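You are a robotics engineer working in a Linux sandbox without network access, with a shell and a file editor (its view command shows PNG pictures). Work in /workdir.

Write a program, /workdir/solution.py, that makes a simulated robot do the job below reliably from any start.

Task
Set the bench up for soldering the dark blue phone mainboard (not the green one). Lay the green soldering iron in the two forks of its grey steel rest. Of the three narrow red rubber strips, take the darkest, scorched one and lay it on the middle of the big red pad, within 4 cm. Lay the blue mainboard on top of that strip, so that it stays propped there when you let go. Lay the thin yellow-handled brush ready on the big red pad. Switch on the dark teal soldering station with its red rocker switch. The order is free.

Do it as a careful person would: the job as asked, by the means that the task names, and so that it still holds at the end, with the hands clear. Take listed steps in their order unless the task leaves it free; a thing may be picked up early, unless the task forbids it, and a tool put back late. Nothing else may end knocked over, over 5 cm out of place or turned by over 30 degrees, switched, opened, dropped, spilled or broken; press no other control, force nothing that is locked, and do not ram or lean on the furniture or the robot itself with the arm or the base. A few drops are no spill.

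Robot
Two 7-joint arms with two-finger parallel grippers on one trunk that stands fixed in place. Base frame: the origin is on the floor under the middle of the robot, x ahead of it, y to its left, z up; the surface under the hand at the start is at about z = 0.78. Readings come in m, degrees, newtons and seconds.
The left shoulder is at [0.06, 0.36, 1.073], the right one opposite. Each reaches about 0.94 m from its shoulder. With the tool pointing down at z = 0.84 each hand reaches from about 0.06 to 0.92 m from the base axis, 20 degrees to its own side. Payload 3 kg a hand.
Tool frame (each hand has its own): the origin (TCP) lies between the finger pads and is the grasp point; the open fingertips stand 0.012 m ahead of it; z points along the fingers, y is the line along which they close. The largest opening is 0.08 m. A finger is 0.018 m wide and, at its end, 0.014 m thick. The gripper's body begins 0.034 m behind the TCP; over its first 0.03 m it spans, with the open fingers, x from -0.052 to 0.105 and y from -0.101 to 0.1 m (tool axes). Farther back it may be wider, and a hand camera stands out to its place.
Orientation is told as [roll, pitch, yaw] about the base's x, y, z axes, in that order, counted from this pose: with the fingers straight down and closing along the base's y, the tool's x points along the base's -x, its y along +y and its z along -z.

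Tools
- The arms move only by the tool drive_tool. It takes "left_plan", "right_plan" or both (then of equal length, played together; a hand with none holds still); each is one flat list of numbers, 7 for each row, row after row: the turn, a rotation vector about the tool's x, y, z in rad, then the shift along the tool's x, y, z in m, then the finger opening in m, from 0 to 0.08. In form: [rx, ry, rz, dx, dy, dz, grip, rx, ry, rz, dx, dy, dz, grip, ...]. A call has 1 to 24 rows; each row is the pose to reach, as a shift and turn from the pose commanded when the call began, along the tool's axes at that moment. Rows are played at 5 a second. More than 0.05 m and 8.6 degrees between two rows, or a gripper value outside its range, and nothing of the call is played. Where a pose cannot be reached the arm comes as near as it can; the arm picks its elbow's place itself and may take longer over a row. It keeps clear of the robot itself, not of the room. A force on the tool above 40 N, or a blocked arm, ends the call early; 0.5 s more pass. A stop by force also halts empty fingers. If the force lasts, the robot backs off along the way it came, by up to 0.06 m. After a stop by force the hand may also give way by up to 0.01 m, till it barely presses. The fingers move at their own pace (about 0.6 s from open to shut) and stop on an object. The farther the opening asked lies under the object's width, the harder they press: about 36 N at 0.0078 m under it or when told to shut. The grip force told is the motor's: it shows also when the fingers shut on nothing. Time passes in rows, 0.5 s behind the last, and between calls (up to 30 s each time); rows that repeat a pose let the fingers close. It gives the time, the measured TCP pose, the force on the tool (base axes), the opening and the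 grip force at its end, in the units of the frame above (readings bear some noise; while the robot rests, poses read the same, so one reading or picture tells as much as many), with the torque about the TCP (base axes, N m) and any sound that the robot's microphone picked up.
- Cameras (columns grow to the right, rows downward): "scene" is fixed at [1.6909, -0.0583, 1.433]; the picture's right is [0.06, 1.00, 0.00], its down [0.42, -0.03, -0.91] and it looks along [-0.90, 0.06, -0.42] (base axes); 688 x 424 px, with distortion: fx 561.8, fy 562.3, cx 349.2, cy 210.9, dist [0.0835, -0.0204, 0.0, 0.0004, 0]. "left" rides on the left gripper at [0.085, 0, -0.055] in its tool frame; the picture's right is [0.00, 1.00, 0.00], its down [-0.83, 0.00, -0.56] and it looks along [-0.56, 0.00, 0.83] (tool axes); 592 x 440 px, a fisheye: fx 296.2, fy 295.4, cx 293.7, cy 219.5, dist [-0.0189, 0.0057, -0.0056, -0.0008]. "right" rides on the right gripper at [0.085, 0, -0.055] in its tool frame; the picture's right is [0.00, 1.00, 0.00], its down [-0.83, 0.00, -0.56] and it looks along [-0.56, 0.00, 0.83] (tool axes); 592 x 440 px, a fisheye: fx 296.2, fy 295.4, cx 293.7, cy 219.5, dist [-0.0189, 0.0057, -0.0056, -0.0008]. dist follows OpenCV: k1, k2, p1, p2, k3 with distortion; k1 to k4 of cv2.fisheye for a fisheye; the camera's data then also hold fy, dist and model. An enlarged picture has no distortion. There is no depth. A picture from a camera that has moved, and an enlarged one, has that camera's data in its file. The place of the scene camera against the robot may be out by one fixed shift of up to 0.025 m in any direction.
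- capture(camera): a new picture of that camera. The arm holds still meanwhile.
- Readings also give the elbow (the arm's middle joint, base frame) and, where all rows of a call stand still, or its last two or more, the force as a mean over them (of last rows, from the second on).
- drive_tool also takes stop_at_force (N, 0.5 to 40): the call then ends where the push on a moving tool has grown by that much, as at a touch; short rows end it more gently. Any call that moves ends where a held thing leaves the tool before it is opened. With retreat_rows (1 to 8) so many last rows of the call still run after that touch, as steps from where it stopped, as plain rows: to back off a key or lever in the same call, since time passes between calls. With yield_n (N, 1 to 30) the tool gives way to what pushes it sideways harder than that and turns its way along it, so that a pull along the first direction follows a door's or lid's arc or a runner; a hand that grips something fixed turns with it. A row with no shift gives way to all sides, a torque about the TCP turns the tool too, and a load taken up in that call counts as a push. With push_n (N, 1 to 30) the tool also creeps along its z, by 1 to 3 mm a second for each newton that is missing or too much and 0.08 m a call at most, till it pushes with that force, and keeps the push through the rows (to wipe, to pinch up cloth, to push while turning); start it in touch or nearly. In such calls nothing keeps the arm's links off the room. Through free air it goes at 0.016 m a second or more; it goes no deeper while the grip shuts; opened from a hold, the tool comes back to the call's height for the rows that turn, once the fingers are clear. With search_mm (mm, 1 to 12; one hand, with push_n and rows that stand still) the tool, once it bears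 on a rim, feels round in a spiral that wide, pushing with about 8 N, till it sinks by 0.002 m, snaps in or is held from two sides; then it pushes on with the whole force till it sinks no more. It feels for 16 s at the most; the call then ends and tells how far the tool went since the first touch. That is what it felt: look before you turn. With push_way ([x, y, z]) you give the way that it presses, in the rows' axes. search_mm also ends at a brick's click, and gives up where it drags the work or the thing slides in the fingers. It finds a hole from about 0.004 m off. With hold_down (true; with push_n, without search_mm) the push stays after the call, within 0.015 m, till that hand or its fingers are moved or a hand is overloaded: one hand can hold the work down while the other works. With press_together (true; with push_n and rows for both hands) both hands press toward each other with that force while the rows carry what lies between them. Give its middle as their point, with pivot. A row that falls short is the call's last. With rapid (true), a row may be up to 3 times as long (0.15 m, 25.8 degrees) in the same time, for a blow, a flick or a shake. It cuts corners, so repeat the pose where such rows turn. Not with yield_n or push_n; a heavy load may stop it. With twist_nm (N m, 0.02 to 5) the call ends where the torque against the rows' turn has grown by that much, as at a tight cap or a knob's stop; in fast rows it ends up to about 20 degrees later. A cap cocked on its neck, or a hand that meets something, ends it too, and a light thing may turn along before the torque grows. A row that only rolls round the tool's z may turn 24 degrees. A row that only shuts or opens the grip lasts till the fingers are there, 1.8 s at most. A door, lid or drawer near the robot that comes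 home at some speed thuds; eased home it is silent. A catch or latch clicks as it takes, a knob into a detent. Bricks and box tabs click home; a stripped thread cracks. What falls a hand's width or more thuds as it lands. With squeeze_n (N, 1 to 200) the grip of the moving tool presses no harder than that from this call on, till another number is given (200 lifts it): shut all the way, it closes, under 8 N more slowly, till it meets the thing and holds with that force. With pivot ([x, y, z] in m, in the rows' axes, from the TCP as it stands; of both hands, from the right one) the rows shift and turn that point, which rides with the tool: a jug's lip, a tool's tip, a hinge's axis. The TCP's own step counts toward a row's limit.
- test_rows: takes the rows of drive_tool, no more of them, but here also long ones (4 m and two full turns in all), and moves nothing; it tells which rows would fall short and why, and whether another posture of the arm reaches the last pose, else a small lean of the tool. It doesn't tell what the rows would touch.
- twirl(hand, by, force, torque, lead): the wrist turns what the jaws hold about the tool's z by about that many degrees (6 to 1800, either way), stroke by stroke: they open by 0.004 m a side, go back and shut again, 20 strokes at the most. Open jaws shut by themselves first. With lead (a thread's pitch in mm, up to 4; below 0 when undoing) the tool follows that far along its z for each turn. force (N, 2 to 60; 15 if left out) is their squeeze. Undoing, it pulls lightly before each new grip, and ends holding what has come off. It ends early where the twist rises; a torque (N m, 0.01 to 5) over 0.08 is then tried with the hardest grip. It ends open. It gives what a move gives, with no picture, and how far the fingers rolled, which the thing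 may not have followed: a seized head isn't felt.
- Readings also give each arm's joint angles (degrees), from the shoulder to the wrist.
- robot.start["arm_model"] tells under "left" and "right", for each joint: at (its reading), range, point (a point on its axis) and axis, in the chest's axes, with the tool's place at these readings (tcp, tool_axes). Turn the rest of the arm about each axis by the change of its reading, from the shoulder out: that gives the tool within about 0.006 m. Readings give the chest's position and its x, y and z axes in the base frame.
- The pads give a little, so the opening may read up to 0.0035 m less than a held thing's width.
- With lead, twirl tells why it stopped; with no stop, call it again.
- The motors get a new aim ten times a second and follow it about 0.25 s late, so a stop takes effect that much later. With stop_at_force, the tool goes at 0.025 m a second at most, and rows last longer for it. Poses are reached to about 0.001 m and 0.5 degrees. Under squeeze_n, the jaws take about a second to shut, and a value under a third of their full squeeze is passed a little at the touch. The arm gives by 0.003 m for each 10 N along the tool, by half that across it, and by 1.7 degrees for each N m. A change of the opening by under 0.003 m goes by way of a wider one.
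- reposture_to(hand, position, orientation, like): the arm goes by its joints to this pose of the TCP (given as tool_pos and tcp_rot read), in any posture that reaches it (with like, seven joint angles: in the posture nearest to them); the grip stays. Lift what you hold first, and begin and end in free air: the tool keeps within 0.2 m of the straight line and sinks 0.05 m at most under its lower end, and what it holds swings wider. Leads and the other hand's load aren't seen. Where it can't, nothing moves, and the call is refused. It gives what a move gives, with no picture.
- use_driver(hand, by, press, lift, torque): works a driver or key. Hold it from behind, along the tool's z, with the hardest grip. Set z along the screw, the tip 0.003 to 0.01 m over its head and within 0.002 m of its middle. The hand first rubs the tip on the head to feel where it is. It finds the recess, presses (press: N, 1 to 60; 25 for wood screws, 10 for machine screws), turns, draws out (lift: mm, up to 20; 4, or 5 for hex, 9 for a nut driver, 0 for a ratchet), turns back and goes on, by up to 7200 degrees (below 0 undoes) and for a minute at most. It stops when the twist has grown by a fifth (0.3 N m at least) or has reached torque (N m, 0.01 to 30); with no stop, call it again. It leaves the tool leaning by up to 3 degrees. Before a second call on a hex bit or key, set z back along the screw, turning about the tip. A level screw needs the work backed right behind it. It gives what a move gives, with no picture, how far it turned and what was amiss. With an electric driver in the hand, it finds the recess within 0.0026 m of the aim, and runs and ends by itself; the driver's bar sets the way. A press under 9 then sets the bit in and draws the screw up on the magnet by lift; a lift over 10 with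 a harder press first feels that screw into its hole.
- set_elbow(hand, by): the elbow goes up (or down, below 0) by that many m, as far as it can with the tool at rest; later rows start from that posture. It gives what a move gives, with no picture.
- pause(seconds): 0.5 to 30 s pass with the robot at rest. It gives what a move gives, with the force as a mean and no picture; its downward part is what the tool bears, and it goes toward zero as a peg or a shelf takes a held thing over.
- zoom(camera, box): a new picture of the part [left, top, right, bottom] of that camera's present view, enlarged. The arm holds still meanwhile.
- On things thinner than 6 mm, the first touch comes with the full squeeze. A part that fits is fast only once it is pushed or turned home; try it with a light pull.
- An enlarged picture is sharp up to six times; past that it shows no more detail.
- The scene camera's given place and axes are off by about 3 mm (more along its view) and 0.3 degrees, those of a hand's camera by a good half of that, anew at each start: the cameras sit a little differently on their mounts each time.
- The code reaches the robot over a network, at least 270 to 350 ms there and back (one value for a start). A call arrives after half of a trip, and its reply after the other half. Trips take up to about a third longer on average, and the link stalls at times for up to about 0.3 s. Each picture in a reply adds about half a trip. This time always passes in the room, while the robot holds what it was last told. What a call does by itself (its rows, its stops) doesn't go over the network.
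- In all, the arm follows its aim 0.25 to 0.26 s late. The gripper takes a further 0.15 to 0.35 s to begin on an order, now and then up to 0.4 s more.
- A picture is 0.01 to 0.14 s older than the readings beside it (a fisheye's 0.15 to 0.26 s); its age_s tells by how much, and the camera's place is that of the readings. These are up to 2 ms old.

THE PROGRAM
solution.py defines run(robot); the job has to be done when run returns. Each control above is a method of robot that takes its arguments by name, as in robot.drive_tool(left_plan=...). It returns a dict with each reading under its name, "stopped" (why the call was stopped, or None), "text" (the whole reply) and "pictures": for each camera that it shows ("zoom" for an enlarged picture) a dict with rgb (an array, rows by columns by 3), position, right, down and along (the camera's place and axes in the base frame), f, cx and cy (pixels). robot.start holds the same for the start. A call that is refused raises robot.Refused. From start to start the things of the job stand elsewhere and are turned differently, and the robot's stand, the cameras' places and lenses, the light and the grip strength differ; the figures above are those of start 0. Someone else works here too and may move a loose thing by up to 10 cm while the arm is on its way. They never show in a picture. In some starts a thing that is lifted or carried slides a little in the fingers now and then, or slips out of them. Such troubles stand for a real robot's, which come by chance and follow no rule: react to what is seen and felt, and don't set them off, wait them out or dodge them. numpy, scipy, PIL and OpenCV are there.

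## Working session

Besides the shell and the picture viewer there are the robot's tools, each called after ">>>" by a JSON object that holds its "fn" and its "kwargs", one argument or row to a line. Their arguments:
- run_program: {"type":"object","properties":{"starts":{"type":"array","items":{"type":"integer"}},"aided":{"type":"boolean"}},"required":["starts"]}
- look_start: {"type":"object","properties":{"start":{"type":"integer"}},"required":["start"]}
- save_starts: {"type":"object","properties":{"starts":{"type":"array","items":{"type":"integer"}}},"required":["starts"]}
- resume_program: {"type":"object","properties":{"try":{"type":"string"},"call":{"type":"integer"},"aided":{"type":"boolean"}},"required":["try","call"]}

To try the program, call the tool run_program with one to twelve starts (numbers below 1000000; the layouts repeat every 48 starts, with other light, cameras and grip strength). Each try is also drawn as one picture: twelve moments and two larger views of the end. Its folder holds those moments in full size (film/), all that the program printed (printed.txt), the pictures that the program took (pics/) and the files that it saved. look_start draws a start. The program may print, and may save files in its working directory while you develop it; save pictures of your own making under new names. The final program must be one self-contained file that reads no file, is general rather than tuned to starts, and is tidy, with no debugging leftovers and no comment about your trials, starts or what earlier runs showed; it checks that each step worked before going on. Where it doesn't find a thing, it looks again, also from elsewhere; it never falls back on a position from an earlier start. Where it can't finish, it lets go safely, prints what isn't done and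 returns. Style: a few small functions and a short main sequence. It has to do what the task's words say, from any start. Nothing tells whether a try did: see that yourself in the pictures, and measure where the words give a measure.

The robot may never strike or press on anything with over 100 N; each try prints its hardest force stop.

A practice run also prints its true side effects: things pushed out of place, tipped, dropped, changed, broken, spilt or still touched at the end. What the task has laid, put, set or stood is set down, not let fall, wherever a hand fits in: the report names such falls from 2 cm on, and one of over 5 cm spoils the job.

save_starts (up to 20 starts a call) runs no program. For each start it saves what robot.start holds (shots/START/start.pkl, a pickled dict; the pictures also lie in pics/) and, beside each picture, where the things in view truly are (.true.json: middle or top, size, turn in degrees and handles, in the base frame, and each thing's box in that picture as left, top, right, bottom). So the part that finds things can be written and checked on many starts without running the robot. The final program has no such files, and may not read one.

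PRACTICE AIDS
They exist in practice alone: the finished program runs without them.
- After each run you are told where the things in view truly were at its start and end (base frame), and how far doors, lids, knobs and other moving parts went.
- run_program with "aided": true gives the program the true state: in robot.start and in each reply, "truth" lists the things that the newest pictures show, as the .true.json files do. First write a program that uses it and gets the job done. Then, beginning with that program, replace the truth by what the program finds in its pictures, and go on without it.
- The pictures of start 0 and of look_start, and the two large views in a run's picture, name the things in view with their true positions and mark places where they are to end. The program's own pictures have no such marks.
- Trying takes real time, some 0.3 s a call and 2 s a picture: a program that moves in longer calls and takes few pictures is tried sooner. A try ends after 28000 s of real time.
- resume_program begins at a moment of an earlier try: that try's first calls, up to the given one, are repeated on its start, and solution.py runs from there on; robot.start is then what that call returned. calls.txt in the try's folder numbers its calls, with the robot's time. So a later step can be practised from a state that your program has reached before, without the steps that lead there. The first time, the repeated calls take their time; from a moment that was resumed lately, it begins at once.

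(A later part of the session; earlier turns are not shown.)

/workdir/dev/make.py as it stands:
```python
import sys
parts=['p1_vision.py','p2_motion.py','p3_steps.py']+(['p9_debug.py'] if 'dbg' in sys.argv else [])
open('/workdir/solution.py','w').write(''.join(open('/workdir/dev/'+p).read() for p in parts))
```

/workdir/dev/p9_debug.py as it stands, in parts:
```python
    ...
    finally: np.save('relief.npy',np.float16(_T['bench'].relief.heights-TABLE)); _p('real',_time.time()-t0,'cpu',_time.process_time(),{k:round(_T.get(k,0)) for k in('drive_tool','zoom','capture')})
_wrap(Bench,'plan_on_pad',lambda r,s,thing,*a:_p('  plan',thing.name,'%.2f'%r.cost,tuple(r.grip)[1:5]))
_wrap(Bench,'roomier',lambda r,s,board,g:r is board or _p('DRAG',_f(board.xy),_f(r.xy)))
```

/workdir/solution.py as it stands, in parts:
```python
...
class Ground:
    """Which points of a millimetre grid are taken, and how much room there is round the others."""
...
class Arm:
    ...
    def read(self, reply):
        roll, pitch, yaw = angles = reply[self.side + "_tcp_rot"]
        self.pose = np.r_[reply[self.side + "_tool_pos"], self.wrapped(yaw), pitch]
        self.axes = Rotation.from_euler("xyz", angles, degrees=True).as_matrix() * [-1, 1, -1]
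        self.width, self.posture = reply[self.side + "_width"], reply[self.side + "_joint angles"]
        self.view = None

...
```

View /workdir/pics/a.png

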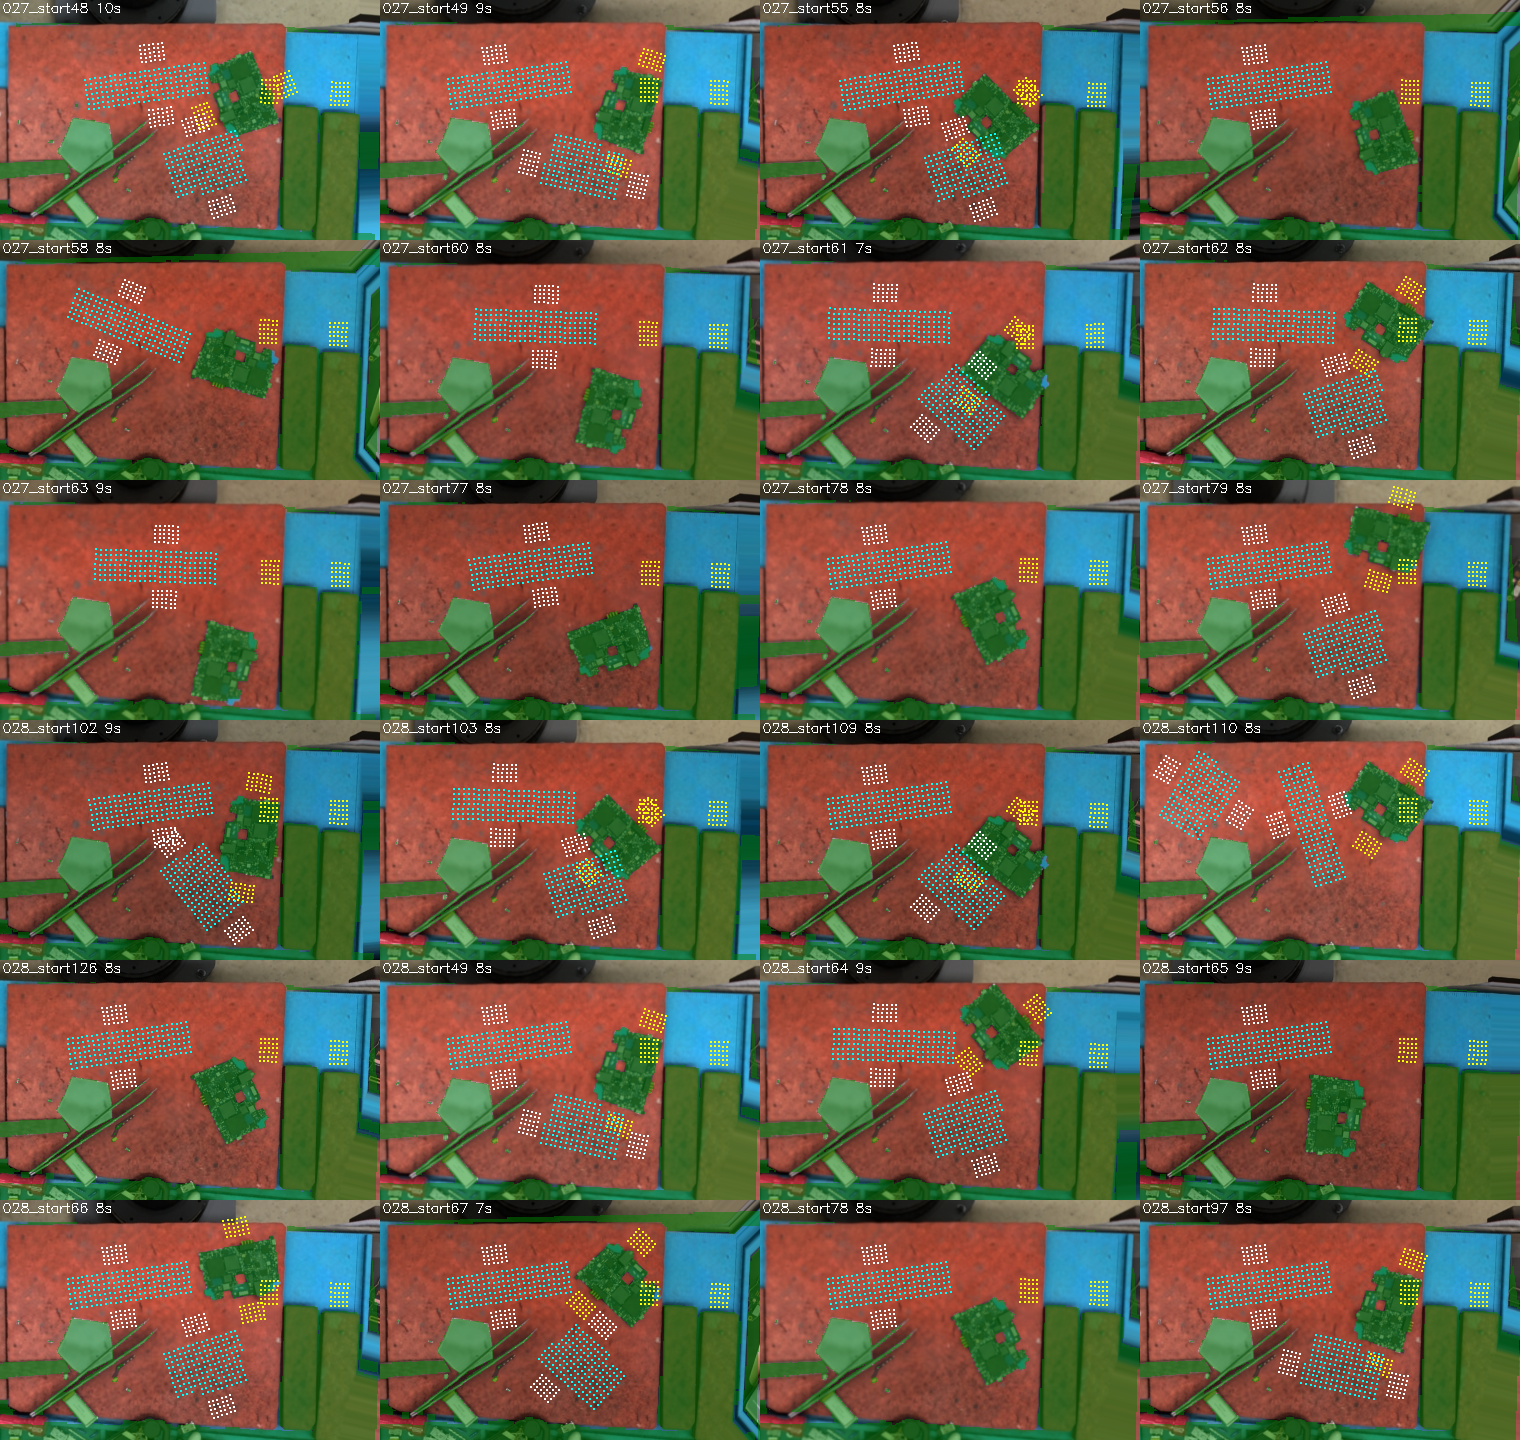

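```bash
cd /workdir/dev && sed -i "s/lambda r,s,thing,\*a:_p('  plan'/lambda r,s,thing,*a,**k:_p('  plan'/" p9_debug.py && python make.py dbg && python -c "import ast;ast.parse(open('../solution.py').read())"
```

```text
(no output)
```

>>> {"fn": "run_program", "kwargs": {
  "starts": [103,62,68,70,71,72,73,74,75,76,80,81]
}}

```text
start 103: the program ran to its end; ended at 418 s after 159 calls; force stops 0; side effects: none; picture: runs/029_start103/film.png
truly, at the start (base frame, m): soldering iron middle [0.321, 0.003, 0.795], turned -101.0 degrees; iron rest top [0.347, -0.155, 0.804], turned -90.0 degrees; scorched rubber block middle [0.409, 0.195, 0.787], turned 0.0 degrees; red soldering pad middle [0.372, 0.07, 0.785], turned -92.0 degrees; blue phone mainboard middle [0.37, 0.144, 0.79], turned 44.0 degrees; yellow flux brush middle [0.762, 0.201, 0.784], turned 91.0 degrees; soldering station switch middle [0.606, -0.118, 0.83], turned to -12.0 degrees (shut -12.0, open 12.0); curing box lid middle [0.434, -0.221, 0.815], turned to -0.0 degrees (shut 0.0, open 100.0); tan supply lead middle [0.415, 0.378, 0.845]; white supply lead middle [0.401, 0.38, 0.844]; temperature dial middle [0.614, -0.067, 0.839], turned to 120.0 degrees (shut 0.0, open 240.0); fan rotor middle [0.585, -0.38, 0.847], turned to -0.0 degrees (shut 0.0, open 360.0); beige supply lead middle [0.409, 0.388, 0.84]; flux jar lid middle [0.6, 0.19, 0.801], turned -90.0 degrees; soldering iron cord middle [0.498, -0.173, 0.784]; curing box button middle [0.417, -0.302, 0.811], slid to -0.0 (shut 0.0, open 0.002)
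truly, at the end (base frame, m): soldering iron middle [0.344, -0.142, 0.811], turned -89.0 degrees; iron rest top [0.347, -0.155, 0.804], turned -90.0 degrees; scorched rubber block middle [0.343, 0.061, 0.792], turned 89.0 degrees; red soldering pad middle [0.372, 0.07, 0.785], turned -92.0 degrees; blue phone mainboard middle [0.342, 0.068, 0.798], turned 178.0 degrees; yellow flux brush middle [0.374, 0.149, 0.792], turned 168.0 degrees; soldering station switch middle [0.606, -0.118, 0.83], turned to 12.0 degrees (shut -12.0, open 12.0); long rubber block middle [0.417, 0.225, 0.787], turned 0.0 degrees; white ear tip middle [0.482, 0.152, 0.789], turned -87.0 degrees; earbud cell middle [0.475, 0.154, 0.785], turned -101.0 degrees; white earbud middle [0.47, 0.119, 0.791], turned -102.0 degrees; taped sensor middle [0.475, 0.142, 0.785], turned -94.0 degrees; earpiece speaker middle [0.457, 0.106, 0.789], turned -66.0 degrees; camera bracket middle [0.506, 0.201, 0.784], turned -92.0 degrees; large shield can middle [0.505, 0.159, 0.784], turned -75.0 degrees; plastic pry stick middle [0.477, 0.093, 0.79], turned -28.0 degrees
truly, parts that move: soldering station switch turns from -12 (shut) to 12 (open) degrees: -12 at the start, -12 to 12 on the way, 12 at the end; curing box lid turns from 0 (shut) to 100 (open) degrees: -0 at the start, -0 to -0 on the way, -0 at the end; temperature dial turns from 0 (shut) to 240 (open) degrees: 120 at the start, 120 to 120 on the way, 120 at the end; fan rotor turns from 0 (shut) to 360 (open) degrees: -0 at the start, -0 to -0 on the way, -0 at the end; curing box button slides from 0 (shut) to 2 (open) mm: -0 at the start, -0 to -0 on the way, -0 at the end; right mat lid turns from 0 (shut) to 130 (open) degrees: -0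 at the start, -0 to -0 on the way, -0 at the end; middle mat lid turns from 0 (shut) to 130 (open) degrees: -0 at the start, -0 to -0 on the way, -0 at the end; tweezers arm turns from 0 (shut) to 5 (open) degrees: -0 at the start, -0 to -0 on the way, -0 at the end
The bench is set up.

start 62: the program ran to its end; ended at 418 s after 168 calls; force stops 0; side effects: none; picture: runs/029_start62/film.png
truly, at the start (base frame, m): soldering iron middle [0.371, -0.047, 0.795], turned -101.0 degrees; iron rest top [0.397, -0.205, 0.804], turned -90.0 degrees; scorched rubber block middle [0.459, 0.145, 0.787], turned 0.0 degrees; red soldering pad middle [0.422, 0.02, 0.785], turned -92.0 degrees; blue phone mainboard middle [0.392, 0.102, 0.79], turned 57.0 degrees; yellow flux brush middle [0.691, 0.262, 0.784], turned 90.0 degrees; soldering station switch middle [0.656, -0.168, 0.83], turned to -12.0 degrees (shut -12.0, open 12.0); fan rotor middle [0.635, -0.43, 0.847], turned to -0.0 degrees (shut 0.0, open 360.0); curing box lid middle [0.484, -0.271, 0.815], turned to -0.0 degrees (shut 0.0, open 100.0); curing box button middle [0.467, -0.351, 0.811], slid to -0.0 (shut 0.0, open 0.002); fume fan middle [0.62, -0.43, 0.842], turned -90.0 degrees; UV curing box middle [0.485, -0.289, 0.795], turned -90.0 degrees; soldering iron cord middle [0.548, -0.223, 0.784]; curing box cord middle [0.657, -0.339, 0.792]; temperature dial middle [0.664, -0.117, 0.839], turned to 120.0 degrees (shut 0.0, open 240.0); flux jar lid middle [0.65, 0.14, 0.801], turned -90.0 degrees
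truly, at the end (base frame, m): soldering iron middle [0.398, -0.193, 0.812], turned -91.0 degrees; iron rest top [0.397, -0.205, 0.804], turned -90.0 degrees; scorched rubber block middle [0.393, 0.024, 0.792], turned -81.0 degrees; red soldering pad middle [0.422, 0.02, 0.785], turned -92.0 degrees; blue phone mainboard middle [0.392, 0.026, 0.798], turned 99.0 degrees; yellow flux brush middle [0.425, 0.1, 0.792], turned 168.0 degrees; soldering station switch middle [0.656, -0.168, 0.83], turned to 12.0 degrees (shut -12.0, open 12.0); white earbud middle [0.52, 0.069, 0.791], turned -102.0 degrees; white ear tip middle [0.532, 0.102, 0.789], turned -87.0 degrees; earpiece speaker middle [0.507, 0.056, 0.789], turned -67.0 degrees; earbud cell middle [0.525, 0.104, 0.785], turned -101.0 degrees; taped sensor middle [0.525, 0.092, 0.785], turned -94.0 degrees; plastic pry stick middle [0.527, 0.043, 0.79], turned -28.0 degrees; long rubber block middle [0.467, 0.175, 0.787], turned 0.0 degrees; large shield can middle [0.555, 0.109, 0.784], turned -75.0 degrees; square lithium cell middle [0.553, 0.069, 0.785], turned -70.0 degrees
truly, parts that move: soldering station switch turns from -12 (shut) to 12 (open) degrees: -12 at the start, -12 to 12 on the way, 12 at the end; fan rotor turns from 0 (shut) to 360 (open) degrees: -0 at the start, -0 to -0 on the way, -0 at the end; curing box lid turns from 0 (shut) to 100 (open) degrees: -0 at the start, -0 to -0 on the way, -0 at the end; curing box button slides from 0 (shut) to 2 (open) mm: -0 at the start, -0 to -0 on the way, -0 at the end; temperature dial turns from 0 (shut) to 240 (open) degrees: 120 at the start, 120 to 120 on the way, 120 at the end; right mat lid turns from 0 (shut) to 130 (open) degrees: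 -0 at the start, -0 to -0 on the way, -0 at the end; middle mat lid turns from 0 (shut) to 130 (open) degrees: -0 at the start, -0 to -0 on the way, -0 at the end; tweezers arm turns from 0 (shut) to 5 (open) degrees: -0 at the start, -0 to -0 on the way, -0 at the end
iron_on_rest: stopped in row 9 (left hand): the held thing left the tool; the commanded pose is now the measured one
The bench is set up.

start 68: the program ran to its end; ended at 459 s after 180 calls; force stops 0; side effects: none; picture: runs/029_start68/film.png
truly, at the start (base frame, m): soldering iron middle [0.321, -0.097, 0.795], turned -101.0 degrees; iron rest top [0.347, -0.255, 0.804], turned -90.0 degrees; scorched rubber block middle [0.409, 0.095, 0.787], turned 0.0 degrees; red soldering pad middle [0.372, -0.03, 0.785], turned -92.0 degrees; blue phone mainboard middle [0.338, 0.044, 0.79], turned -169.0 degrees; yellow flux brush middle [0.645, 0.25, 0.784], turned -88.0 degrees; soldering station switch middle [0.606, -0.218, 0.83], turned to -12.0 degrees (shut -12.0, open 12.0); fan rotor middle [0.585, -0.48, 0.847], turned to -0.0 degrees (shut 0.0, open 360.0); tan supply lead middle [0.415, 0.278, 0.845]; charger switch middle [0.54, 0.475, 0.987], turned to -12.0 degrees (shut -12.0, open 12.0); white supply lead middle [0.401, 0.28, 0.844]; beige supply lead middle [0.409, 0.288, 0.84]; fume fan middle [0.57, -0.48, 0.842], turned -90.0 degrees; board brush middle [0.591, 0.239, 0.786], turned -82.0 degrees; red supply lead middle [0.388, 0.29, 0.832]; black jack adapter middle [0.492, 0.214, 0.783], turned -98.0 degrees
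truly, at the end (base frame, m): soldering iron middle [0.348, -0.243, 0.811], turned -92.0 degrees; iron rest top [0.347, -0.255, 0.804], turned -90.0 degrees; scorched rubber block middle [0.344, -0.03, 0.792], turned -81.0 degrees; red soldering pad middle [0.372, -0.03, 0.785], turned -92.0 degrees; blue phone mainboard middle [0.342, -0.032, 0.798], turned 97.0 degrees; yellow flux brush middle [0.375, 0.048, 0.792], turned -172.0 degrees; soldering station switch middle [0.606, -0.218, 0.83], turned to 11.9 degrees (shut -12.0, open 12.0); white earbud middle [0.47, 0.019, 0.791], turned -102.0 degrees; white ear tip middle [0.482, 0.052, 0.789], turned -87.0 degrees; earpiece speaker middle [0.457, 0.006, 0.789], turned -67.0 degrees; earbud cell middle [0.475, 0.054, 0.785], turned -100.0 degrees; taped sensor middle [0.475, 0.042, 0.785], turned -94.0 degrees; plastic pry stick middle [0.477, -0.007, 0.79], turned -28.0 degrees; large shield can middle [0.505, 0.059, 0.784], turned -75.0 degrees; square lithium cell middle [0.503, 0.018, 0.785], turned -70.0 degrees; long rubber block middle [0.417, 0.125, 0.787], turned 0.0 degrees
truly, parts that move: soldering station switch turns from -12 (shut) to 12 (open) degrees: -12 at the start, -12 to 12 on the way, 11.9 at the end; fan rotor turns from 0 (shut) to 360 (open) degrees: -0 at the start, -0 to -0 on the way, -0 at the end; charger switch turns from -12 (shut) to 12 (open) degrees: -12 at the start, -12 to -12 on the way, -12 at the end; temperature dial turns from 0 (shut) to 240 (open) degrees: 120 at the start, 120 to 120 on the way, 120 at the end; left mat lid turns from 0 (shut) to 130 (open) degrees: -0 at the start, -0 to -0 on the way, -0 at the end; middle mat lid turns from 0 (shut) to 130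 (open) degrees: -0 at the start, -0 to -0 on the way, -0 at the end; right mat lid turns from 0 (shut) to 130 (open) degrees: -0 at the start, -0 to -0 on the way, -0 at the end; tweezers arm turns from 0 (shut) to 5 (open) degrees: -0 at the start, -0 to -0 on the way, -0 at the end
strip_on_pad: stopped in row 7 (left hand): the held thing left the tool; the commanded pose is now the measured one
The bench is set up.

start 70: the program ran to its end; ended at 325 s after 131 calls; force stops 0; side effects: none; picture: runs/029_start70/film.png
truly, at the start (base frame, m): soldering iron middle [0.321, -0.047, 0.795], turned -101.0 degrees; iron rest top [0.347, -0.205, 0.804], turned -90.0 degrees; scorched rubber block middle [0.409, 0.145, 0.787], turned 0.0 degrees; red soldering pad middle [0.372, 0.02, 0.785], turned -92.0 degrees; blue phone mainboard middle [0.422, 0.097, 0.79], turned -9.0 degrees; yellow flux brush middle [0.768, 0.17, 0.784], turned 79.0 degrees; soldering station switch middle [0.606, -0.168, 0.83], turned to -12.0 degrees (shut -12.0, open 12.0); curing box lid middle [0.434, -0.271, 0.815], turned to -0.0 degrees (shut 0.0, open 100.0); temperature dial middle [0.614, -0.117, 0.839], turned to 120.0 degrees (shut 0.0, open 240.0); soldering iron cord middle [0.498, -0.223, 0.784]; fan rotor middle [0.585, -0.43, 0.847], turned to -0.0 degrees (shut 0.0, open 360.0); flux jar lid middle [0.6, 0.14, 0.801], turned -90.0 degrees; curing box button middle [0.417, -0.352, 0.811], slid to -0.0 (shut 0.0, open 0.002); soldering station middle [0.62, -0.135, 0.804], turned -90.0 degrees; UV curing box middle [0.435, -0.289, 0.795], turned -90.0 degrees; paper warranty label middle [0.464, -0.176, 0.783], its own corners [[0.446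, -0.164, 0.784], [0.465, -0.199, 0.781], [0.482, -0.189, 0.782], [0.463, -0.154, 0.784]], 100% lying open
truly, at the end (base frame, m): soldering iron middle [0.345, -0.192, 0.811], turned -89.0 degrees; iron rest top [0.347, -0.205, 0.804], turned -90.0 degrees; scorched rubber block middle [0.344, 0.032, 0.792], turned -91.0 degrees; red soldering pad middle [0.372, 0.02, 0.785], turned -92.0 degrees; blue phone mainboard middle [0.342, 0.034, 0.798], turned 88.0 degrees; yellow flux brush middle [0.375, 0.099, 0.792], turned 168.0 degrees; soldering station switch middle [0.606, -0.168, 0.83], turned to 12.0 degrees (shut -12.0, open 12.0); long rubber block middle [0.417, 0.175, 0.787], turned 0.0 degrees; white ear tip middle [0.482, 0.102, 0.789], turned -87.0 degrees; earbud cell middle [0.475, 0.104, 0.785], turned -100.0 degrees; white earbud middle [0.47, 0.069, 0.791], turned -102.0 degrees; taped sensor middle [0.475, 0.092, 0.785], turned -94.0 degrees; earpiece speaker middle [0.457, 0.056, 0.789], turned -66.0 degrees; camera bracket middle [0.506, 0.151, 0.784], turned -92.0 degrees; large shield can middle [0.505, 0.109, 0.784], turned -75.0 degrees; tan supply lead middle [0.415, 0.328, 0.845]
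truly, parts that move: soldering station switch turns from -12 (shut) to 12 (open) degrees: -12 at the start, -12 to 12 on the way, 12 at the end; curing box lid turns from 0 (shut) to 100 (open) degrees: -0 at the start, -0 to -0 on the way, -0 at the end; temperature dial turns from 0 (shut) to 240 (open) degrees: 120 at the start, 120 to 120 on the way, 120 at the end; fan rotor turns from 0 (shut) to 360 (open) degrees: -0 at the start, -0 to -0 on the way, -0 at the end; curing box button slides from 0 (shut) to 2 (open) mm: -0 at the start, -0 to -0 on the way, -0 at the end; right mat lid turns from 0 (shut) to 130 (open) degrees: -0 at the start, -0 to -0 on the way, -0 at the end; middle mat lid turns from 0 (shut) to 130 (open) degrees: -0 at the start, -0 to -0 on the way, -0 at the end; left mat lid turns from 0 (shut) to 130 (open) degrees: -0 at the start, -0 to -0 on the way, -0 at the end
The bench is set up.

start 71: the program ran to its end; ended at 465 s after 178 calls; force stops 0; side effects: none; picture: runs/029_start71/film.png
truly, at the start (base frame, m): soldering iron middle [0.271, -0.047, 0.795], turned -101.0 degrees; iron rest top [0.297, -0.205, 0.804], turned -90.0 degrees; scorched rubber block middle [0.359, 0.145, 0.787], turned 0.0 degrees; red soldering pad middle [0.322, 0.02, 0.785], turned -92.0 degrees; blue phone mainboard middle [0.278, 0.1, 0.79], turned 12.0 degrees; yellow flux brush middle [0.595, 0.3, 0.784], turned -88.0 degrees; soldering station switch middle [0.556, -0.168, 0.83], turned to -12.0 degrees (shut -12.0, open 12.0); flux jar lid middle [0.55, 0.14, 0.801], turned -90.0 degrees; flux jar middle [0.55, 0.14, 0.791], turned -90.0 degrees; camera bracket middle [0.456, 0.151, 0.784], turned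 -92.0 degrees; tan supply lead middle [0.365, 0.328, 0.845]; broken display piece middle [0.448, 0.225, 0.781], turned 0.0 degrees; large shield can middle [0.455, 0.109, 0.784], turned -75.0 degrees; white ear tip middle [0.432, 0.102, 0.789], turned -87.0 degrees; solder mask jar lid middle [0.66, 0.185, 0.805], turned -90.0 degrees; board brush middle [0.541, 0.289, 0.786], turned -82.0 degrees
truly, at the end (base frame, m): soldering iron middle [0.292, -0.191, 0.811], turned -92.0 degrees; iron rest top [0.297, -0.206, 0.804], turned -90.0 degrees; scorched rubber block middle [0.292, 0.01, 0.792], turned 99.0 degrees; red soldering pad middle [0.322, 0.02, 0.785], turned -92.0 degrees; blue phone mainboard middle [0.288, 0.009, 0.798], turned 99.0 degrees; yellow flux brush middle [0.32, 0.098, 0.792], turned -172.0 degrees; soldering station switch middle [0.556, -0.168, 0.83], turned to 11.9 degrees (shut -12.0, open 12.0); long rubber block middle [0.367, 0.175, 0.787], turned 0.0 degrees; white ear tip middle [0.432, 0.102, 0.789], turned -87.0 degrees; earbud cell middle [0.425, 0.104, 0.785], turned -101.0 degrees; white earbud middle [0.42, 0.069, 0.791], turned -102.0 degrees; taped sensor middle [0.425, 0.092, 0.785], turned -94.0 degrees; earpiece speaker middle [0.407, 0.056, 0.789], turned -67.0 degrees; large shield can middle [0.455, 0.109, 0.784], turned -75.0 degrees; plastic pry stick middle [0.427, 0.043, 0.79], turned -28.0 degrees; camera bracket middle [0.456, 0.151, 0.784], turned -92.0 degrees
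truly, parts that move: soldering station switch turns from -12 (shut) to 12 (open) degrees: -12 at the start, -12 to 12 on the way, 11.9 at the end; temperature dial turns from 0 (shut) to 240 (open) degrees: 120 at the start, 120 to 120 on the way, 120 at the end; middle mat lid turns from 0 (shut) to 130 (open) degrees: -0 at the start, -0 to -0 on the way, -0 at the end; right mat lid turns from 0 (shut) to 130 (open) degrees: -0 at the start, -0 to -0 on the way, -0 at the end; left mat lid turns from 0 (shut) to 130 (open) degrees: -0 at the start, -0 to -0 on the way, -0 at the end; tweezers arm turns from 0 (shut) to 5 (open) degrees: -0 at the start, -0 to -0 on the way, -0 at the end; charger switch turns from -12 (shut) to 12 (open) degrees: -12 at the start, -12 to -12 on the way, -12 at the end; curing box lid turns from 0 (shut) to 100 (open) degrees: -0 at the start, -0 to -0 on the way, -0 at the end
iron_on_rest: stopped in row 9 (left hand): the held thing left the tool; the commanded pose is now the measured one
The bench is set up.

start 72: the program ran to its end; ended at 441 s after 176 calls; force stops 0; side effects: none; picture: runs/029_start72/film.png
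truly, at the start (base frame, m): soldering iron middle [0.321, -0.047, 0.795], turned -101.0 degrees; iron rest top [0.347, -0.205, 0.804], turned -90.0 degrees; scorched rubber block middle [0.409, 0.145, 0.787], turned 0.0 degrees; red soldering pad middle [0.372, 0.02, 0.785], turned -92.0 degrees; blue phone mainboard middle [0.325, 0.102, 0.79], turned -86.0 degrees; yellow flux brush middle [0.639, 0.267, 0.784], turned -98.0 degrees; soldering station switch middle [0.606, -0.168, 0.83], turned to -12.0 degrees (shut -12.0, open 12.0); fan rotor middle [0.585, -0.43, 0.847], turned to -0.0 degrees (shut 0.0, open 360.0); curing box lid middle [0.434, -0.271, 0.815], turned to -0.0 degrees (shut 0.0, open 100.0); temperature dial middle [0.614, -0.117, 0.839], turned to 120.0 degrees (shut 0.0, open 240.0); charger switch middle [0.54, 0.525, 0.987], turned to -12.0 degrees (shut -12.0, open 12.0); fume fan middle [0.57, -0.43, 0.842], turned -90.0 degrees; curing box cord middle [0.607, -0.339, 0.792]; curing box button middle [0.417, -0.351, 0.811], slid to -0.0 (shut 0.0, open 0.002); soldering iron cord middle [0.498, -0.223, 0.784]; UV curing box middle [0.435, -0.289, 0.795], turned -90.0 degrees
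truly, at the end (base frame, m): soldering iron middle [0.341, -0.191, 0.811], turned -88.0 degrees; iron rest top [0.347, -0.205, 0.804], turned -90.0 degrees; scorched rubber block middle [0.341, 0.009, 0.792], turned 99.0 degrees; red soldering pad middle [0.372, 0.02, 0.785], turned -92.0 degrees; blue phone mainboard middle [0.337, 0.009, 0.798], turned 99.0 degrees; yellow flux brush middle [0.371, 0.098, 0.792], turned -172.0 degrees; soldering station switch middle [0.606, -0.168, 0.83], turned to 12.0 degrees (shut -12.0, open 12.0); long rubber block middle [0.417, 0.175, 0.787], turned 0.0 degrees; white ear tip middle [0.482, 0.102, 0.789], turned -87.0 degrees; earbud cell middle [0.475, 0.104, 0.785], turned -101.0 degrees; white earbud middle [0.47, 0.069, 0.791], turned -102.0 degrees; taped sensor middle [0.475, 0.092, 0.785], turned -94.0 degrees; earpiece speaker middle [0.457, 0.056, 0.789], turned -67.0 degrees; camera bracket middle [0.506, 0.151, 0.784], turned -92.0 degrees; large shield can middle [0.505, 0.109, 0.784], turned -75.0 degrees; charging board middle [0.353, 0.214, 0.781], turned -28.0 degrees
truly, parts that move: soldering station switch turns from -12 (shut) to 12 (open) degrees: -12 at the start, -12 to 12 on the way, 12 at the end; fan rotor turns from 0 (shut) to 360 (open) degrees: -0 at the start, -0 to -0 on the way, -0 at the end; curing box lid turns from 0 (shut) to 100 (open) degrees: -0 at the start, -0 to -0 on the way, -0 at the end; temperature dial turns from 0 (shut) to 240 (open) degrees: 120 at the start, 120 to 120 on the way, 120 at the end; charger switch turns from -12 (shut) to 12 (open) degrees: -12 at the start, -12 to -12 on the way, -12 at the end; curing box button slides from 0 (shut) to 2 (open) mm: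 -0 at the start, -0 to -0 on the way, -0 at the end; heating plate dial turns from 0 (shut) to 240 (open) degrees: 0 at the start, 0 to 0 on the way, 0 at the end; middle mat lid turns from 0 (shut) to 130 (open) degrees: -0 at the start, -0 to -0 on the way, -0 at the end
brush_on_pad: the fingers did not close well on the yellow brush
The bench is set up.

start 73: the program ran to its end; ended at 454 s after 168 calls; force stops 0; side effects: driver red was pushed out of place; picture: runs/029_start73/film.png
truly, at the start (base frame, m): soldering iron middle [0.321, -0.047, 0.795], turned -101.0 degrees; iron rest top [0.347, -0.205, 0.804], turned -90.0 degrees; scorched rubber block middle [0.409, 0.145, 0.787], turned 0.0 degrees; red soldering pad middle [0.372, 0.02, 0.785], turned -92.0 degrees; blue phone mainboard middle [0.335, 0.081, 0.79], turned -170.0 degrees; yellow flux brush middle [0.813, 0.475, 0.784], turned -76.0 degrees; soldering station switch middle [0.606, -0.168, 0.83], turned to -12.0 degrees (shut -12.0, open 12.0); flux jar lid middle [0.6, 0.14, 0.801], turned -90.0 degrees; white ear tip middle [0.482, 0.102, 0.789], turned -87.0 degrees; white earbud middle [0.47, 0.069, 0.791], turned -102.0 degrees; large shield can middle [0.505, 0.109, 0.784], turned -75.0 degrees; earbud cell middle [0.475, 0.104, 0.785], turned -101.0 degrees; camera bracket middle [0.506, 0.151, 0.784], turned -92.0 degrees; taped sensor middle [0.475, 0.092, 0.785], turned -94.0 degrees; square lithium cell middle [0.503, 0.068, 0.785], turned -70.0 degrees; plastic pry stick middle [0.477, 0.043, 0.79], turned -28.0 degrees
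truly, at the end (base frame, m): soldering iron middle [0.343, -0.191, 0.811], turned -91.0 degrees; iron rest top [0.347, -0.205, 0.804], turned -90.0 degrees; scorched rubber block middle [0.37, 0.046, 0.792], turned 19.0 degrees; red soldering pad middle [0.372, 0.02, 0.785], turned -92.0 degrees; blue phone mainboard middle [0.368, 0.044, 0.798], turned -160.0 degrees; yellow flux brush middle [0.391, 0.112, 0.792], turned 178.0 degrees; soldering station switch middle [0.606, -0.168, 0.83], turned to 12.0 degrees (shut -12.0, open 12.0); long rubber block middle [0.418, 0.175, 0.787], turned 0.0 degrees; white ear tip middle [0.482, 0.102, 0.789], turned -87.0 degrees; earbud cell middle [0.475, 0.104, 0.785], turned -100.0 degrees; camera bracket middle [0.506, 0.15, 0.784], turned -92.0 degrees; taped sensor middle [0.475, 0.092, 0.785], turned -94.0 degrees; white earbud middle [0.47, 0.069, 0.791], turned -102.0 degrees; tan supply lead middle [0.415, 0.328, 0.845]; large shield can middle [0.505, 0.108, 0.784], turned -75.0 degrees; white supply lead middle [0.401, 0.33, 0.844]
truly, parts that move: soldering station switch turns from -12 (shut) to 12 (open) degrees: -12 at the start, -12 to 12 on the way, 12 at the end; temperature dial turns from 0 (shut) to 240 (open) degrees: 120 at the start, 120 to 120 on the way, 120 at the end; right mat lid turns from 0 (shut) to 130 (open) degrees: -0 at the start, -0 to -0 on the way, -0 at the end; middle mat lid turns from 0 (shut) to 130 (open) degrees: -0 at the start, -0 to -0 on the way, -0 at the end; left mat lid turns from 0 (shut) to 130 (open) degrees: -0 at the start, -0 to -0 on the way, -0 at the end; curing box lid turns from 0 (shut) to 100 (open) degrees: -0 at the start, -0 to -0 on the way, -0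 at the end; tweezers arm turns from 0 (shut) to 5 (open) degrees: -0 at the start, -0 to -0 on the way, -0 at the end; charger switch turns from -12 (shut) to 12 (open) degrees: -12 at the start, -12 to -12 on the way, -12 at the end
strip_on_pad: stopped in row 7 (left hand): the held thing left the tool; the commanded pose is now the measured one
The bench is set up.

start 74: the program ran to its end; ended at 375 s after 148 calls; force stops 0; side effects: none; picture: runs/029_start74/film.png
truly, at the start (base frame, m): soldering iron middle [0.271, -0.097, 0.795], turned -101.0 degrees; iron rest top [0.297, -0.255, 0.804], turned -90.0 degrees; scorched rubber block middle [0.359, 0.095, 0.787], turned 0.0 degrees; red soldering pad middle [0.322, -0.03, 0.785], turned -92.0 degrees; blue phone mainboard middle [0.351, 0.047, 0.79], turned -29.0 degrees; yellow flux brush middle [0.588, 0.227, 0.784], turned 90.0 degrees; soldering station switch middle [0.556, -0.218, 0.83], turned to -12.0 degrees (shut -12.0, open 12.0); solder mask jar lid middle [0.66, 0.135, 0.805], turned -90.0 degrees; solder mask jar middle [0.66, 0.135, 0.793], turned -90.0 degrees; solder reel middle [0.64, 0.038, 0.792], turned -170.0 degrees; flux jar lid middle [0.55, 0.09, 0.801], turned -90.0 degrees; curing box lid middle [0.384, -0.321, 0.815], turned to -0.0 degrees (shut 0.0, open 100.0); flux jar middle [0.55, 0.09, 0.791], turned -90.0 degrees; curing box button middle [0.367, -0.402, 0.811], slid to -0.0 (shut 0.0, open 0.002); fan rotor middle [0.535, -0.48, 0.847], turned to -0.0 degrees (shut 0.0, open 360.0); steel screw tray middle [0.7, 0.24, 0.786], turned -86.0 degrees
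truly, at the end (base frame, m): soldering iron middle [0.297, -0.242, 0.811], turned -91.0 degrees; iron rest top [0.297, -0.255, 0.804], turned -90.0 degrees; scorched rubber block middle [0.293, -0.039, 0.792], turned 60.0 degrees; red soldering pad middle [0.322, -0.03, 0.785], turned -92.0 degrees; blue phone mainboard middle [0.291, -0.045, 0.798], turned 150.0 degrees; yellow flux brush middle [0.324, 0.058, 0.792], turned 178.0 degrees; soldering station switch middle [0.556, -0.218, 0.83], turned to 11.9 degrees (shut -12.0, open 12.0); white earbud middle [0.42, 0.019, 0.791], turned -102.0 degrees; white ear tip middle [0.432, 0.052, 0.789], turned -87.0 degrees; earbud cell middle [0.425, 0.054, 0.785], turned -101.0 degrees; earpiece speaker middle [0.407, 0.006, 0.789], turned -67.0 degrees; taped sensor middle [0.425, 0.042, 0.785], turned -94.0 degrees; plastic pry stick middle [0.427, -0.007, 0.79], turned -28.0 degrees; long rubber block middle [0.367, 0.125, 0.787], turned 0.0 degrees; large shield can middle [0.455, 0.059, 0.784], turned -75.0 degrees; square lithium cell middle [0.453, 0.018, 0.785], turned -70.0 degrees
truly, parts that move: soldering station switch turns from -12 (shut) to 12 (open) degrees: -12 at the start, -12 to 11.9 on the way, 11.9 at the end; curing box lid turns from 0 (shut) to 100 (open) degrees: -0 at the start, -0 to -0 on the way, -0 at the end; curing box button slides from 0 (shut) to 2 (open) mm: -0 at the start, -0 to -0 on the way, -0 at the end; fan rotor turns from 0 (shut) to 360 (open) degrees: -0 at the start, -0 to -0 on the way, -0 at the end; temperature dial turns from 0 (shut) to 240 (open) degrees: 120 at the start, 120 to 120 on the way, 120 at the end; left mat lid turns from 0 (shut) to 130 (open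) degrees: -0 at the start, -0 to -0 on the way, -0 at the end; middle mat lid turns from 0 (shut) to 130 (open) degrees: -0 at the start, -0 to -0 on the way, -0 at the end; right mat lid turns from 0 (shut) to 130 (open) degrees: -0 at the start, -0 to -0 on the way, -0 at the end
The bench is set up.

start 75: the program ran to its end; ended at 444 s after 174 calls; force stops 0; side effects: none; picture: runs/029_start75/film.png
truly, at the start (base frame, m): soldering iron middle [0.321, -0.097, 0.795], turned -101.0 degrees; iron rest top [0.347, -0.255, 0.804], turned -90.0 degrees; scorched rubber block middle [0.409, 0.095, 0.787], turned 0.0 degrees; red soldering pad middle [0.372, -0.03, 0.785], turned -92.0 degrees; blue phone mainboard middle [0.324, 0.053, 0.79], turned 79.0 degrees; yellow flux brush middle [0.645, 0.25, 0.784], turned -88.0 degrees; soldering station switch middle [0.606, -0.218, 0.83], turned to -12.0 degrees (shut -12.0, open 12.0); curing box lid middle [0.434, -0.321, 0.815], turned to -0.0 degrees (shut 0.0, open 100.0); solder mask jar lid middle [0.71, 0.135, 0.805], turned -90.0 degrees; curing box button middle [0.417, -0.401, 0.811], slid to -0.0 (shut 0.0, open 0.002); flux jar lid middle [0.6, 0.09, 0.801], turned -90.0 degrees; solder mask jar middle [0.71, 0.135, 0.793], turned -90.0 degrees; UV curing box middle [0.435, -0.339, 0.795], turned -90.0 degrees; flux jar middle [0.6, 0.09, 0.791], turned -90.0 degrees; soldering iron cord middle [0.498, -0.273, 0.784]; solder reel middle [0.69, 0.038, 0.792], turned -170.0 degrees
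truly, at the end (base frame, m): soldering iron middle [0.345, -0.242, 0.811], turned -91.0 degrees; iron rest top [0.347, -0.255, 0.804], turned -90.0 degrees; scorched rubber block middle [0.354, -0.008, 0.792], turned 29.0 degrees; red soldering pad middle [0.372, -0.03, 0.785], turned -92.0 degrees; blue phone mainboard middle [0.347, -0.018, 0.798], turned -156.0 degrees; yellow flux brush middle [0.377, 0.064, 0.792], turned -2.0 degrees; soldering station switch middle [0.606, -0.218, 0.83], turned to 11.9 degrees (shut -12.0, open 12.0); white ear tip middle [0.482, 0.052, 0.789], turned -87.0 degrees; white earbud middle [0.47, 0.019, 0.791], turned -102.0 degrees; earbud cell middle [0.475, 0.054, 0.785], turned -101.0 degrees; taped sensor middle [0.475, 0.042, 0.785], turned -94.0 degrees; earpiece speaker middle [0.457, 0.006, 0.789], turned -67.0 degrees; long rubber block middle [0.417, 0.126, 0.787], turned -1.0 degrees; plastic pry stick middle [0.477, -0.007, 0.79], turned -28.0 degrees; large shield can middle [0.505, 0.059, 0.784], turned -75.0 degrees; square lithium cell middle [0.503, 0.019, 0.785], turned -70.0 degrees
truly, parts that move: soldering station switch turns from -12 (shut) to 12 (open) degrees: -12 at the start, -12 to 11.9 on the way, 11.9 at the end; curing box lid turns from 0 (shut) to 100 (open) degrees: -0 at the start, -0 to -0 on the way, -0 at the end; curing box button slides from 0 (shut) to 2 (open) mm: -0 at the start, -0 to -0 on the way, -0 at the end; charger switch turns from -12 (shut) to 12 (open) degrees: -12 at the start, -12 to -12 on the way, -12 at the end; fan rotor turns from 0 (shut) to 360 (open) degrees: -0 at the start, -0 to -0 on the way, -0 at the end; heating plate dial turns from 0 (shut) to 240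 (open) degrees: 0 at the start, 0 to 0 on the way, 0 at the end; temperature dial turns from 0 (shut) to 240 (open) degrees: 120 at the start, 120 to 120 on the way, 120 at the end; left mat lid turns from 0 (shut) to 130 (open) degrees: -0 at the start, -0 to -0 on the way, -0 at the end
board_on_strip: stopped in row 7 (left hand): the held thing left the tool; the commanded pose is now the measured one
board_on_strip: stopped in row 11 (left hand): the held thing left the tool; the commanded pose is now the measured one
The bench is set up.

start 76: the program ran to its end; ended at 435 s after 172 calls; force stops 0; side effects: none; picture: runs/029_start76/film.png
truly, at the start (base frame, m): soldering iron middle [0.271, 0.003, 0.795], turned -101.0 degrees; iron rest top [0.297, -0.155, 0.804], turned -90.0 degrees; scorched rubber block middle [0.359, 0.195, 0.787], turned 0.0 degrees; red soldering pad middle [0.322, 0.07, 0.785], turned -92.0 degrees; blue phone mainboard middle [0.299, 0.146, 0.79], turned 83.0 degrees; yellow flux brush middle [0.774, 0.323, 0.784], turned 103.0 degrees; soldering station switch middle [0.556, -0.118, 0.83], turned to -12.0 degrees (shut -12.0, open 12.0); temperature dial middle [0.564, -0.067, 0.839], turned to 120.0 degrees (shut 0.0, open 240.0); soldering station middle [0.57, -0.085, 0.804], turned -90.0 degrees; soldering station cord middle [0.624, -0.181, 0.799]; charger switch middle [0.49, 0.575, 0.987], turned to -12.0 degrees (shut -12.0, open 12.0); soldering station plug middle [0.707, -0.195, 0.81], turned -90.0 degrees; solder mask jar lid middle [0.66, 0.235, 0.805], turned -90.0 degrees; flux jar lid middle [0.55, 0.19, 0.801], turned -90.0 degrees; curing box cord middle [0.557, -0.289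, 0.792]; curing box plug middle [0.707, -0.285, 0.81], turned -90.0 degrees
truly, at the end (base frame, m): soldering iron middle [0.293, -0.143, 0.811], turned -91.0 degrees; iron rest top [0.297, -0.155, 0.804], turned -90.0 degrees; scorched rubber block middle [0.294, 0.057, 0.792], turned 100.0 degrees; red soldering pad middle [0.322, 0.07, 0.785], turned -92.0 degrees; blue phone mainboard middle [0.293, 0.066, 0.798], turned 99.0 degrees; yellow flux brush middle [0.324, 0.15, 0.792], turned 169.0 degrees; soldering station switch middle [0.556, -0.118, 0.83], turned to 12.0 degrees (shut -12.0, open 12.0); white earbud middle [0.42, 0.119, 0.791], turned -102.0 degrees; charger switch middle [0.49, 0.575, 0.987], turned to -12.0 degrees (shut -12.0, open 12.0); white ear tip middle [0.432, 0.152, 0.789], turned -87.0 degrees; earpiece speaker middle [0.407, 0.106, 0.789], turned -66.0 degrees; earbud cell middle [0.425, 0.154, 0.785], turned -100.0 degrees; taped sensor middle [0.425, 0.142, 0.785], turned -94.0 degrees; plastic pry stick middle [0.427, 0.093, 0.79], turned -28.0 degrees; large shield can middle [0.455, 0.159, 0.784], turned -75.0 degrees; square lithium cell middle [0.453, 0.118, 0.785], turned -70.0 degrees
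truly, parts that move: soldering station switch turns from -12 (shut) to 12 (open) degrees: -12 at the start, -12 to 12 on the way, 12 at the end; temperature dial turns from 0 (shut) to 240 (open) degrees: 120 at the start, 120 to 120 on the way, 120 at the end; charger switch turns from -12 (shut) to 12 (open) degrees: -12 at the start, -12 to -12 on the way, -12 at the end; right mat lid turns from 0 (shut) to 130 (open) degrees: -0 at the start, -0 to -0 on the way, -0 at the end; middle mat lid turns from 0 (shut) to 130 (open) degrees: -0 at the start, -0 to -0 on the way, -0 at the end; left mat lid turns from 0 (shut) to 130 (open) degrees: -0 at the start, -0 to -0 on the way, -0 at the end; curing box lid turns from 0 (shut) to 100 (open) degrees: -0 at the start, -0 to -0 on the way, -0 at the end; tweezers arm turns from 0 (shut) to 5 (open) degrees: -0 at the start, -0 to -0 on the way, -0 at the end
The bench is set up.

start 80: the program ran to its end; ended at 360 s after 142 calls; force stops 0; side effects: none; picture: runs/029_start80/film.png
truly, at the start (base frame, m): soldering iron middle [0.321, 0.003, 0.795], turned -101.0 degrees; iron rest top [0.347, -0.155, 0.804], turned -90.0 degrees; scorched rubber block middle [0.409, 0.195, 0.787], turned 0.0 degrees; red soldering pad middle [0.372, 0.07, 0.785], turned -92.0 degrees; blue phone mainboard middle [0.409, 0.148, 0.79], turned -90.0 degrees; yellow flux brush middle [0.645, 0.35, 0.784], turned -88.0 degrees; soldering station switch middle [0.606, -0.118, 0.83], turned to -12.0 degrees (shut -12.0, open 12.0); charger switch middle [0.54, 0.575, 0.987], turned to -12.0 degrees (shut -12.0, open 12.0); curing box lid middle [0.434, -0.221, 0.815], turned to -0.0 degrees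 (shut 0.0, open 100.0); curing box button middle [0.417, -0.301, 0.811], slid to -0.0 (shut 0.0, open 0.002); soldering iron cord middle [0.498, -0.173, 0.784]; UV curing box middle [0.435, -0.239, 0.795], turned -90.0 degrees; tan supply lead middle [0.415, 0.378, 0.845]; temperature dial middle [0.614, -0.067, 0.839], turned to 120.0 degrees (shut 0.0, open 240.0); paper warranty label middle [0.464, -0.126, 0.783], its own corners [[0.446, -0.114, 0.784], [0.465, -0.149, 0.781], [0.482, -0.139, 0.782], [0.463, -0.104, 0.784]], 100% lying open; beige supply lead middle [0.409, 0.388, 0.84]
truly, at the end (base frame, m): soldering iron middle [0.344, -0.14, 0.811], turned -91.0 degrees; iron rest top [0.347, -0.155, 0.804], turned -90.0 degrees; scorched rubber block middle [0.345, 0.082, 0.792], turned -81.0 degrees; red soldering pad middle [0.372, 0.07, 0.785], turned -92.0 degrees; blue phone mainboard middle [0.343, 0.084, 0.798], turned -80.0 degrees; yellow flux brush middle [0.373, 0.156, 0.792], turned -2.0 degrees; soldering station switch middle [0.606, -0.118, 0.83], turned to 11.8 degrees (shut -12.0, open 12.0); long rubber block middle [0.417, 0.225, 0.787], turned 0.0 degrees; white ear tip middle [0.482, 0.152, 0.789], turned -87.0 degrees; earbud cell middle [0.475, 0.154, 0.785], turned -101.0 degrees; taped sensor middle [0.475, 0.142, 0.785], turned -94.0 degrees; white earbud middle [0.47, 0.119, 0.791], turned -102.0 degrees; camera bracket middle [0.506, 0.201, 0.784], turned -92.0 degrees; tan supply lead middle [0.415, 0.378, 0.845]; earpiece speaker middle [0.457, 0.106, 0.789], turned -67.0 degrees; large shield can middle [0.505, 0.159, 0.784], turned -75.0 degrees
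truly, parts that move: soldering station switch turns from -12 (shut) to 12 (open) degrees: -12 at the start, -12 to 12 on the way, 11.8 at the end; charger switch turns from -12 (shut) to 12 (open) degrees: -12 at the start, -12 to -12 on the way, -12 at the end; curing box lid turns from 0 (shut) to 100 (open) degrees: -0 at the start, -0 to -0 on the way, -0 at the end; curing box button slides from 0 (shut) to 2 (open) mm: -0 at the start, -0 to -0 on the way, -0 at the end; temperature dial turns from 0 (shut) to 240 (open) degrees: 120 at the start, 120 to 120 on the way, 120 at the end; right mat lid turns from 0 (shut) to 130 (open) degrees: -0 at the start, -0 to -0 on the way, -0 at the end; middle mat lid turns from 0 (shut) to 130 (open) degrees: -0 at the start, -0 to -0 on the way, -0 at the end; left mat lid turns from 0 (shut) to 130 (open) degrees: -0 at the start, -0 to -0 on the way, -0 at the end
The bench is set up.

start 81: the program ran to its end; ended at 381 s after 147 calls; force stops 0; side effects: none; picture: runs/029_start81/film.png
truly, at the start (base frame, m): soldering iron middle [0.271, -0.097, 0.795], turned -101.0 degrees; iron rest top [0.297, -0.255, 0.804], turned -90.0 degrees; scorched rubber block middle [0.359, 0.095, 0.787], turned 0.0 degrees; red soldering pad middle [0.322, -0.03, 0.785], turned -92.0 degrees; blue phone mainboard middle [0.361, 0.045, 0.79], turned 166.0 degrees; yellow flux brush middle [0.739, 0.103, 0.784], turned 102.0 degrees; soldering station switch middle [0.556, -0.218, 0.83], turned to -12.0 degrees (shut -12.0, open 12.0); curing box lid middle [0.384, -0.321, 0.815], turned to -0.0 degrees (shut 0.0, open 100.0); solder mask jar lid middle [0.66, 0.135, 0.805], turned -90.0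 degrees; curing box button middle [0.367, -0.401, 0.811], slid to -0.0 (shut 0.0, open 0.002); flux jar lid middle [0.55, 0.09, 0.801], turned -90.0 degrees; solder mask jar middle [0.66, 0.135, 0.793], turned -90.0 degrees; fan rotor middle [0.535, -0.48, 0.847], turned to -0.0 degrees (shut 0.0, open 360.0); UV curing box middle [0.385, -0.339, 0.795], turned -90.0 degrees; flux jar middle [0.55, 0.09, 0.791], turned -90.0 degrees; soldering iron cord middle [0.448, -0.273, 0.784]
truly, at the end (base frame, m): soldering iron middle [0.292, -0.241, 0.811], turned -90.0 degrees; iron rest top [0.297, -0.256, 0.804], turned -90.0 degrees; scorched rubber block middle [0.292, -0.02, 0.792], turned -90.0 degrees; red soldering pad middle [0.322, -0.03, 0.785], turned -92.0 degrees; blue phone mainboard middle [0.289, -0.02, 0.798], turned 89.0 degrees; yellow flux brush middle [0.321, 0.058, 0.792], turned 178.0 degrees; soldering station switch middle [0.556, -0.218, 0.83], turned to 11.9 degrees (shut -12.0, open 12.0); white earbud middle [0.42, 0.019, 0.791], turned -102.0 degrees; white ear tip middle [0.432, 0.052, 0.789], turned -87.0 degrees; earpiece speaker middle [0.407, 0.006, 0.789], turned -66.0 degrees; earbud cell middle [0.425, 0.054, 0.785], turned -101.0 degrees; taped sensor middle [0.425, 0.042, 0.785], turned -94.0 degrees; long rubber block middle [0.367, 0.125, 0.787], turned 0.0 degrees; plastic pry stick middle [0.427, -0.007, 0.79], turned -28.0 degrees; large shield can middle [0.455, 0.059, 0.784], turned -75.0 degrees; silicone work mat middle [0.364, -0.016, 0.784], turned -92.0 degrees
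truly, parts that move: soldering station switch turns from -12 (shut) to 12 (open) degrees: -12 at the start, -12 to 11.9 on the way, 11.9 at the end; curing box lid turns from 0 (shut) to 100 (open) degrees: -0 at the start, -0 to -0 on the way, -0 at the end; curing box button slides from 0 (shut) to 2 (open) mm: -0 at the start, -0 to -0 on the way, -0 at the end; fan rotor turns from 0 (shut) to 360 (open) degrees: -0 at the start, -0 to -0 on the way, -0 at the end; temperature dial turns from 0 (shut) to 240 (open) degrees: 120 at the start, 120 to 120 on the way, 120 at the end; left mat lid turns from 0 (shut) to 130 (open) degrees: -0 at the start, -0 to -0 on the way, -0 at the end; middle mat lid turns from 0 (shut) to 130 (open) degrees: -0 at the start, -0 to -0 on the way, -0 at the end; right mat lid turns from 0 (shut) to 130 (open) degrees: -0 at the start, -0 to -0 on the way, -0 at the end
The bench is set up.
```

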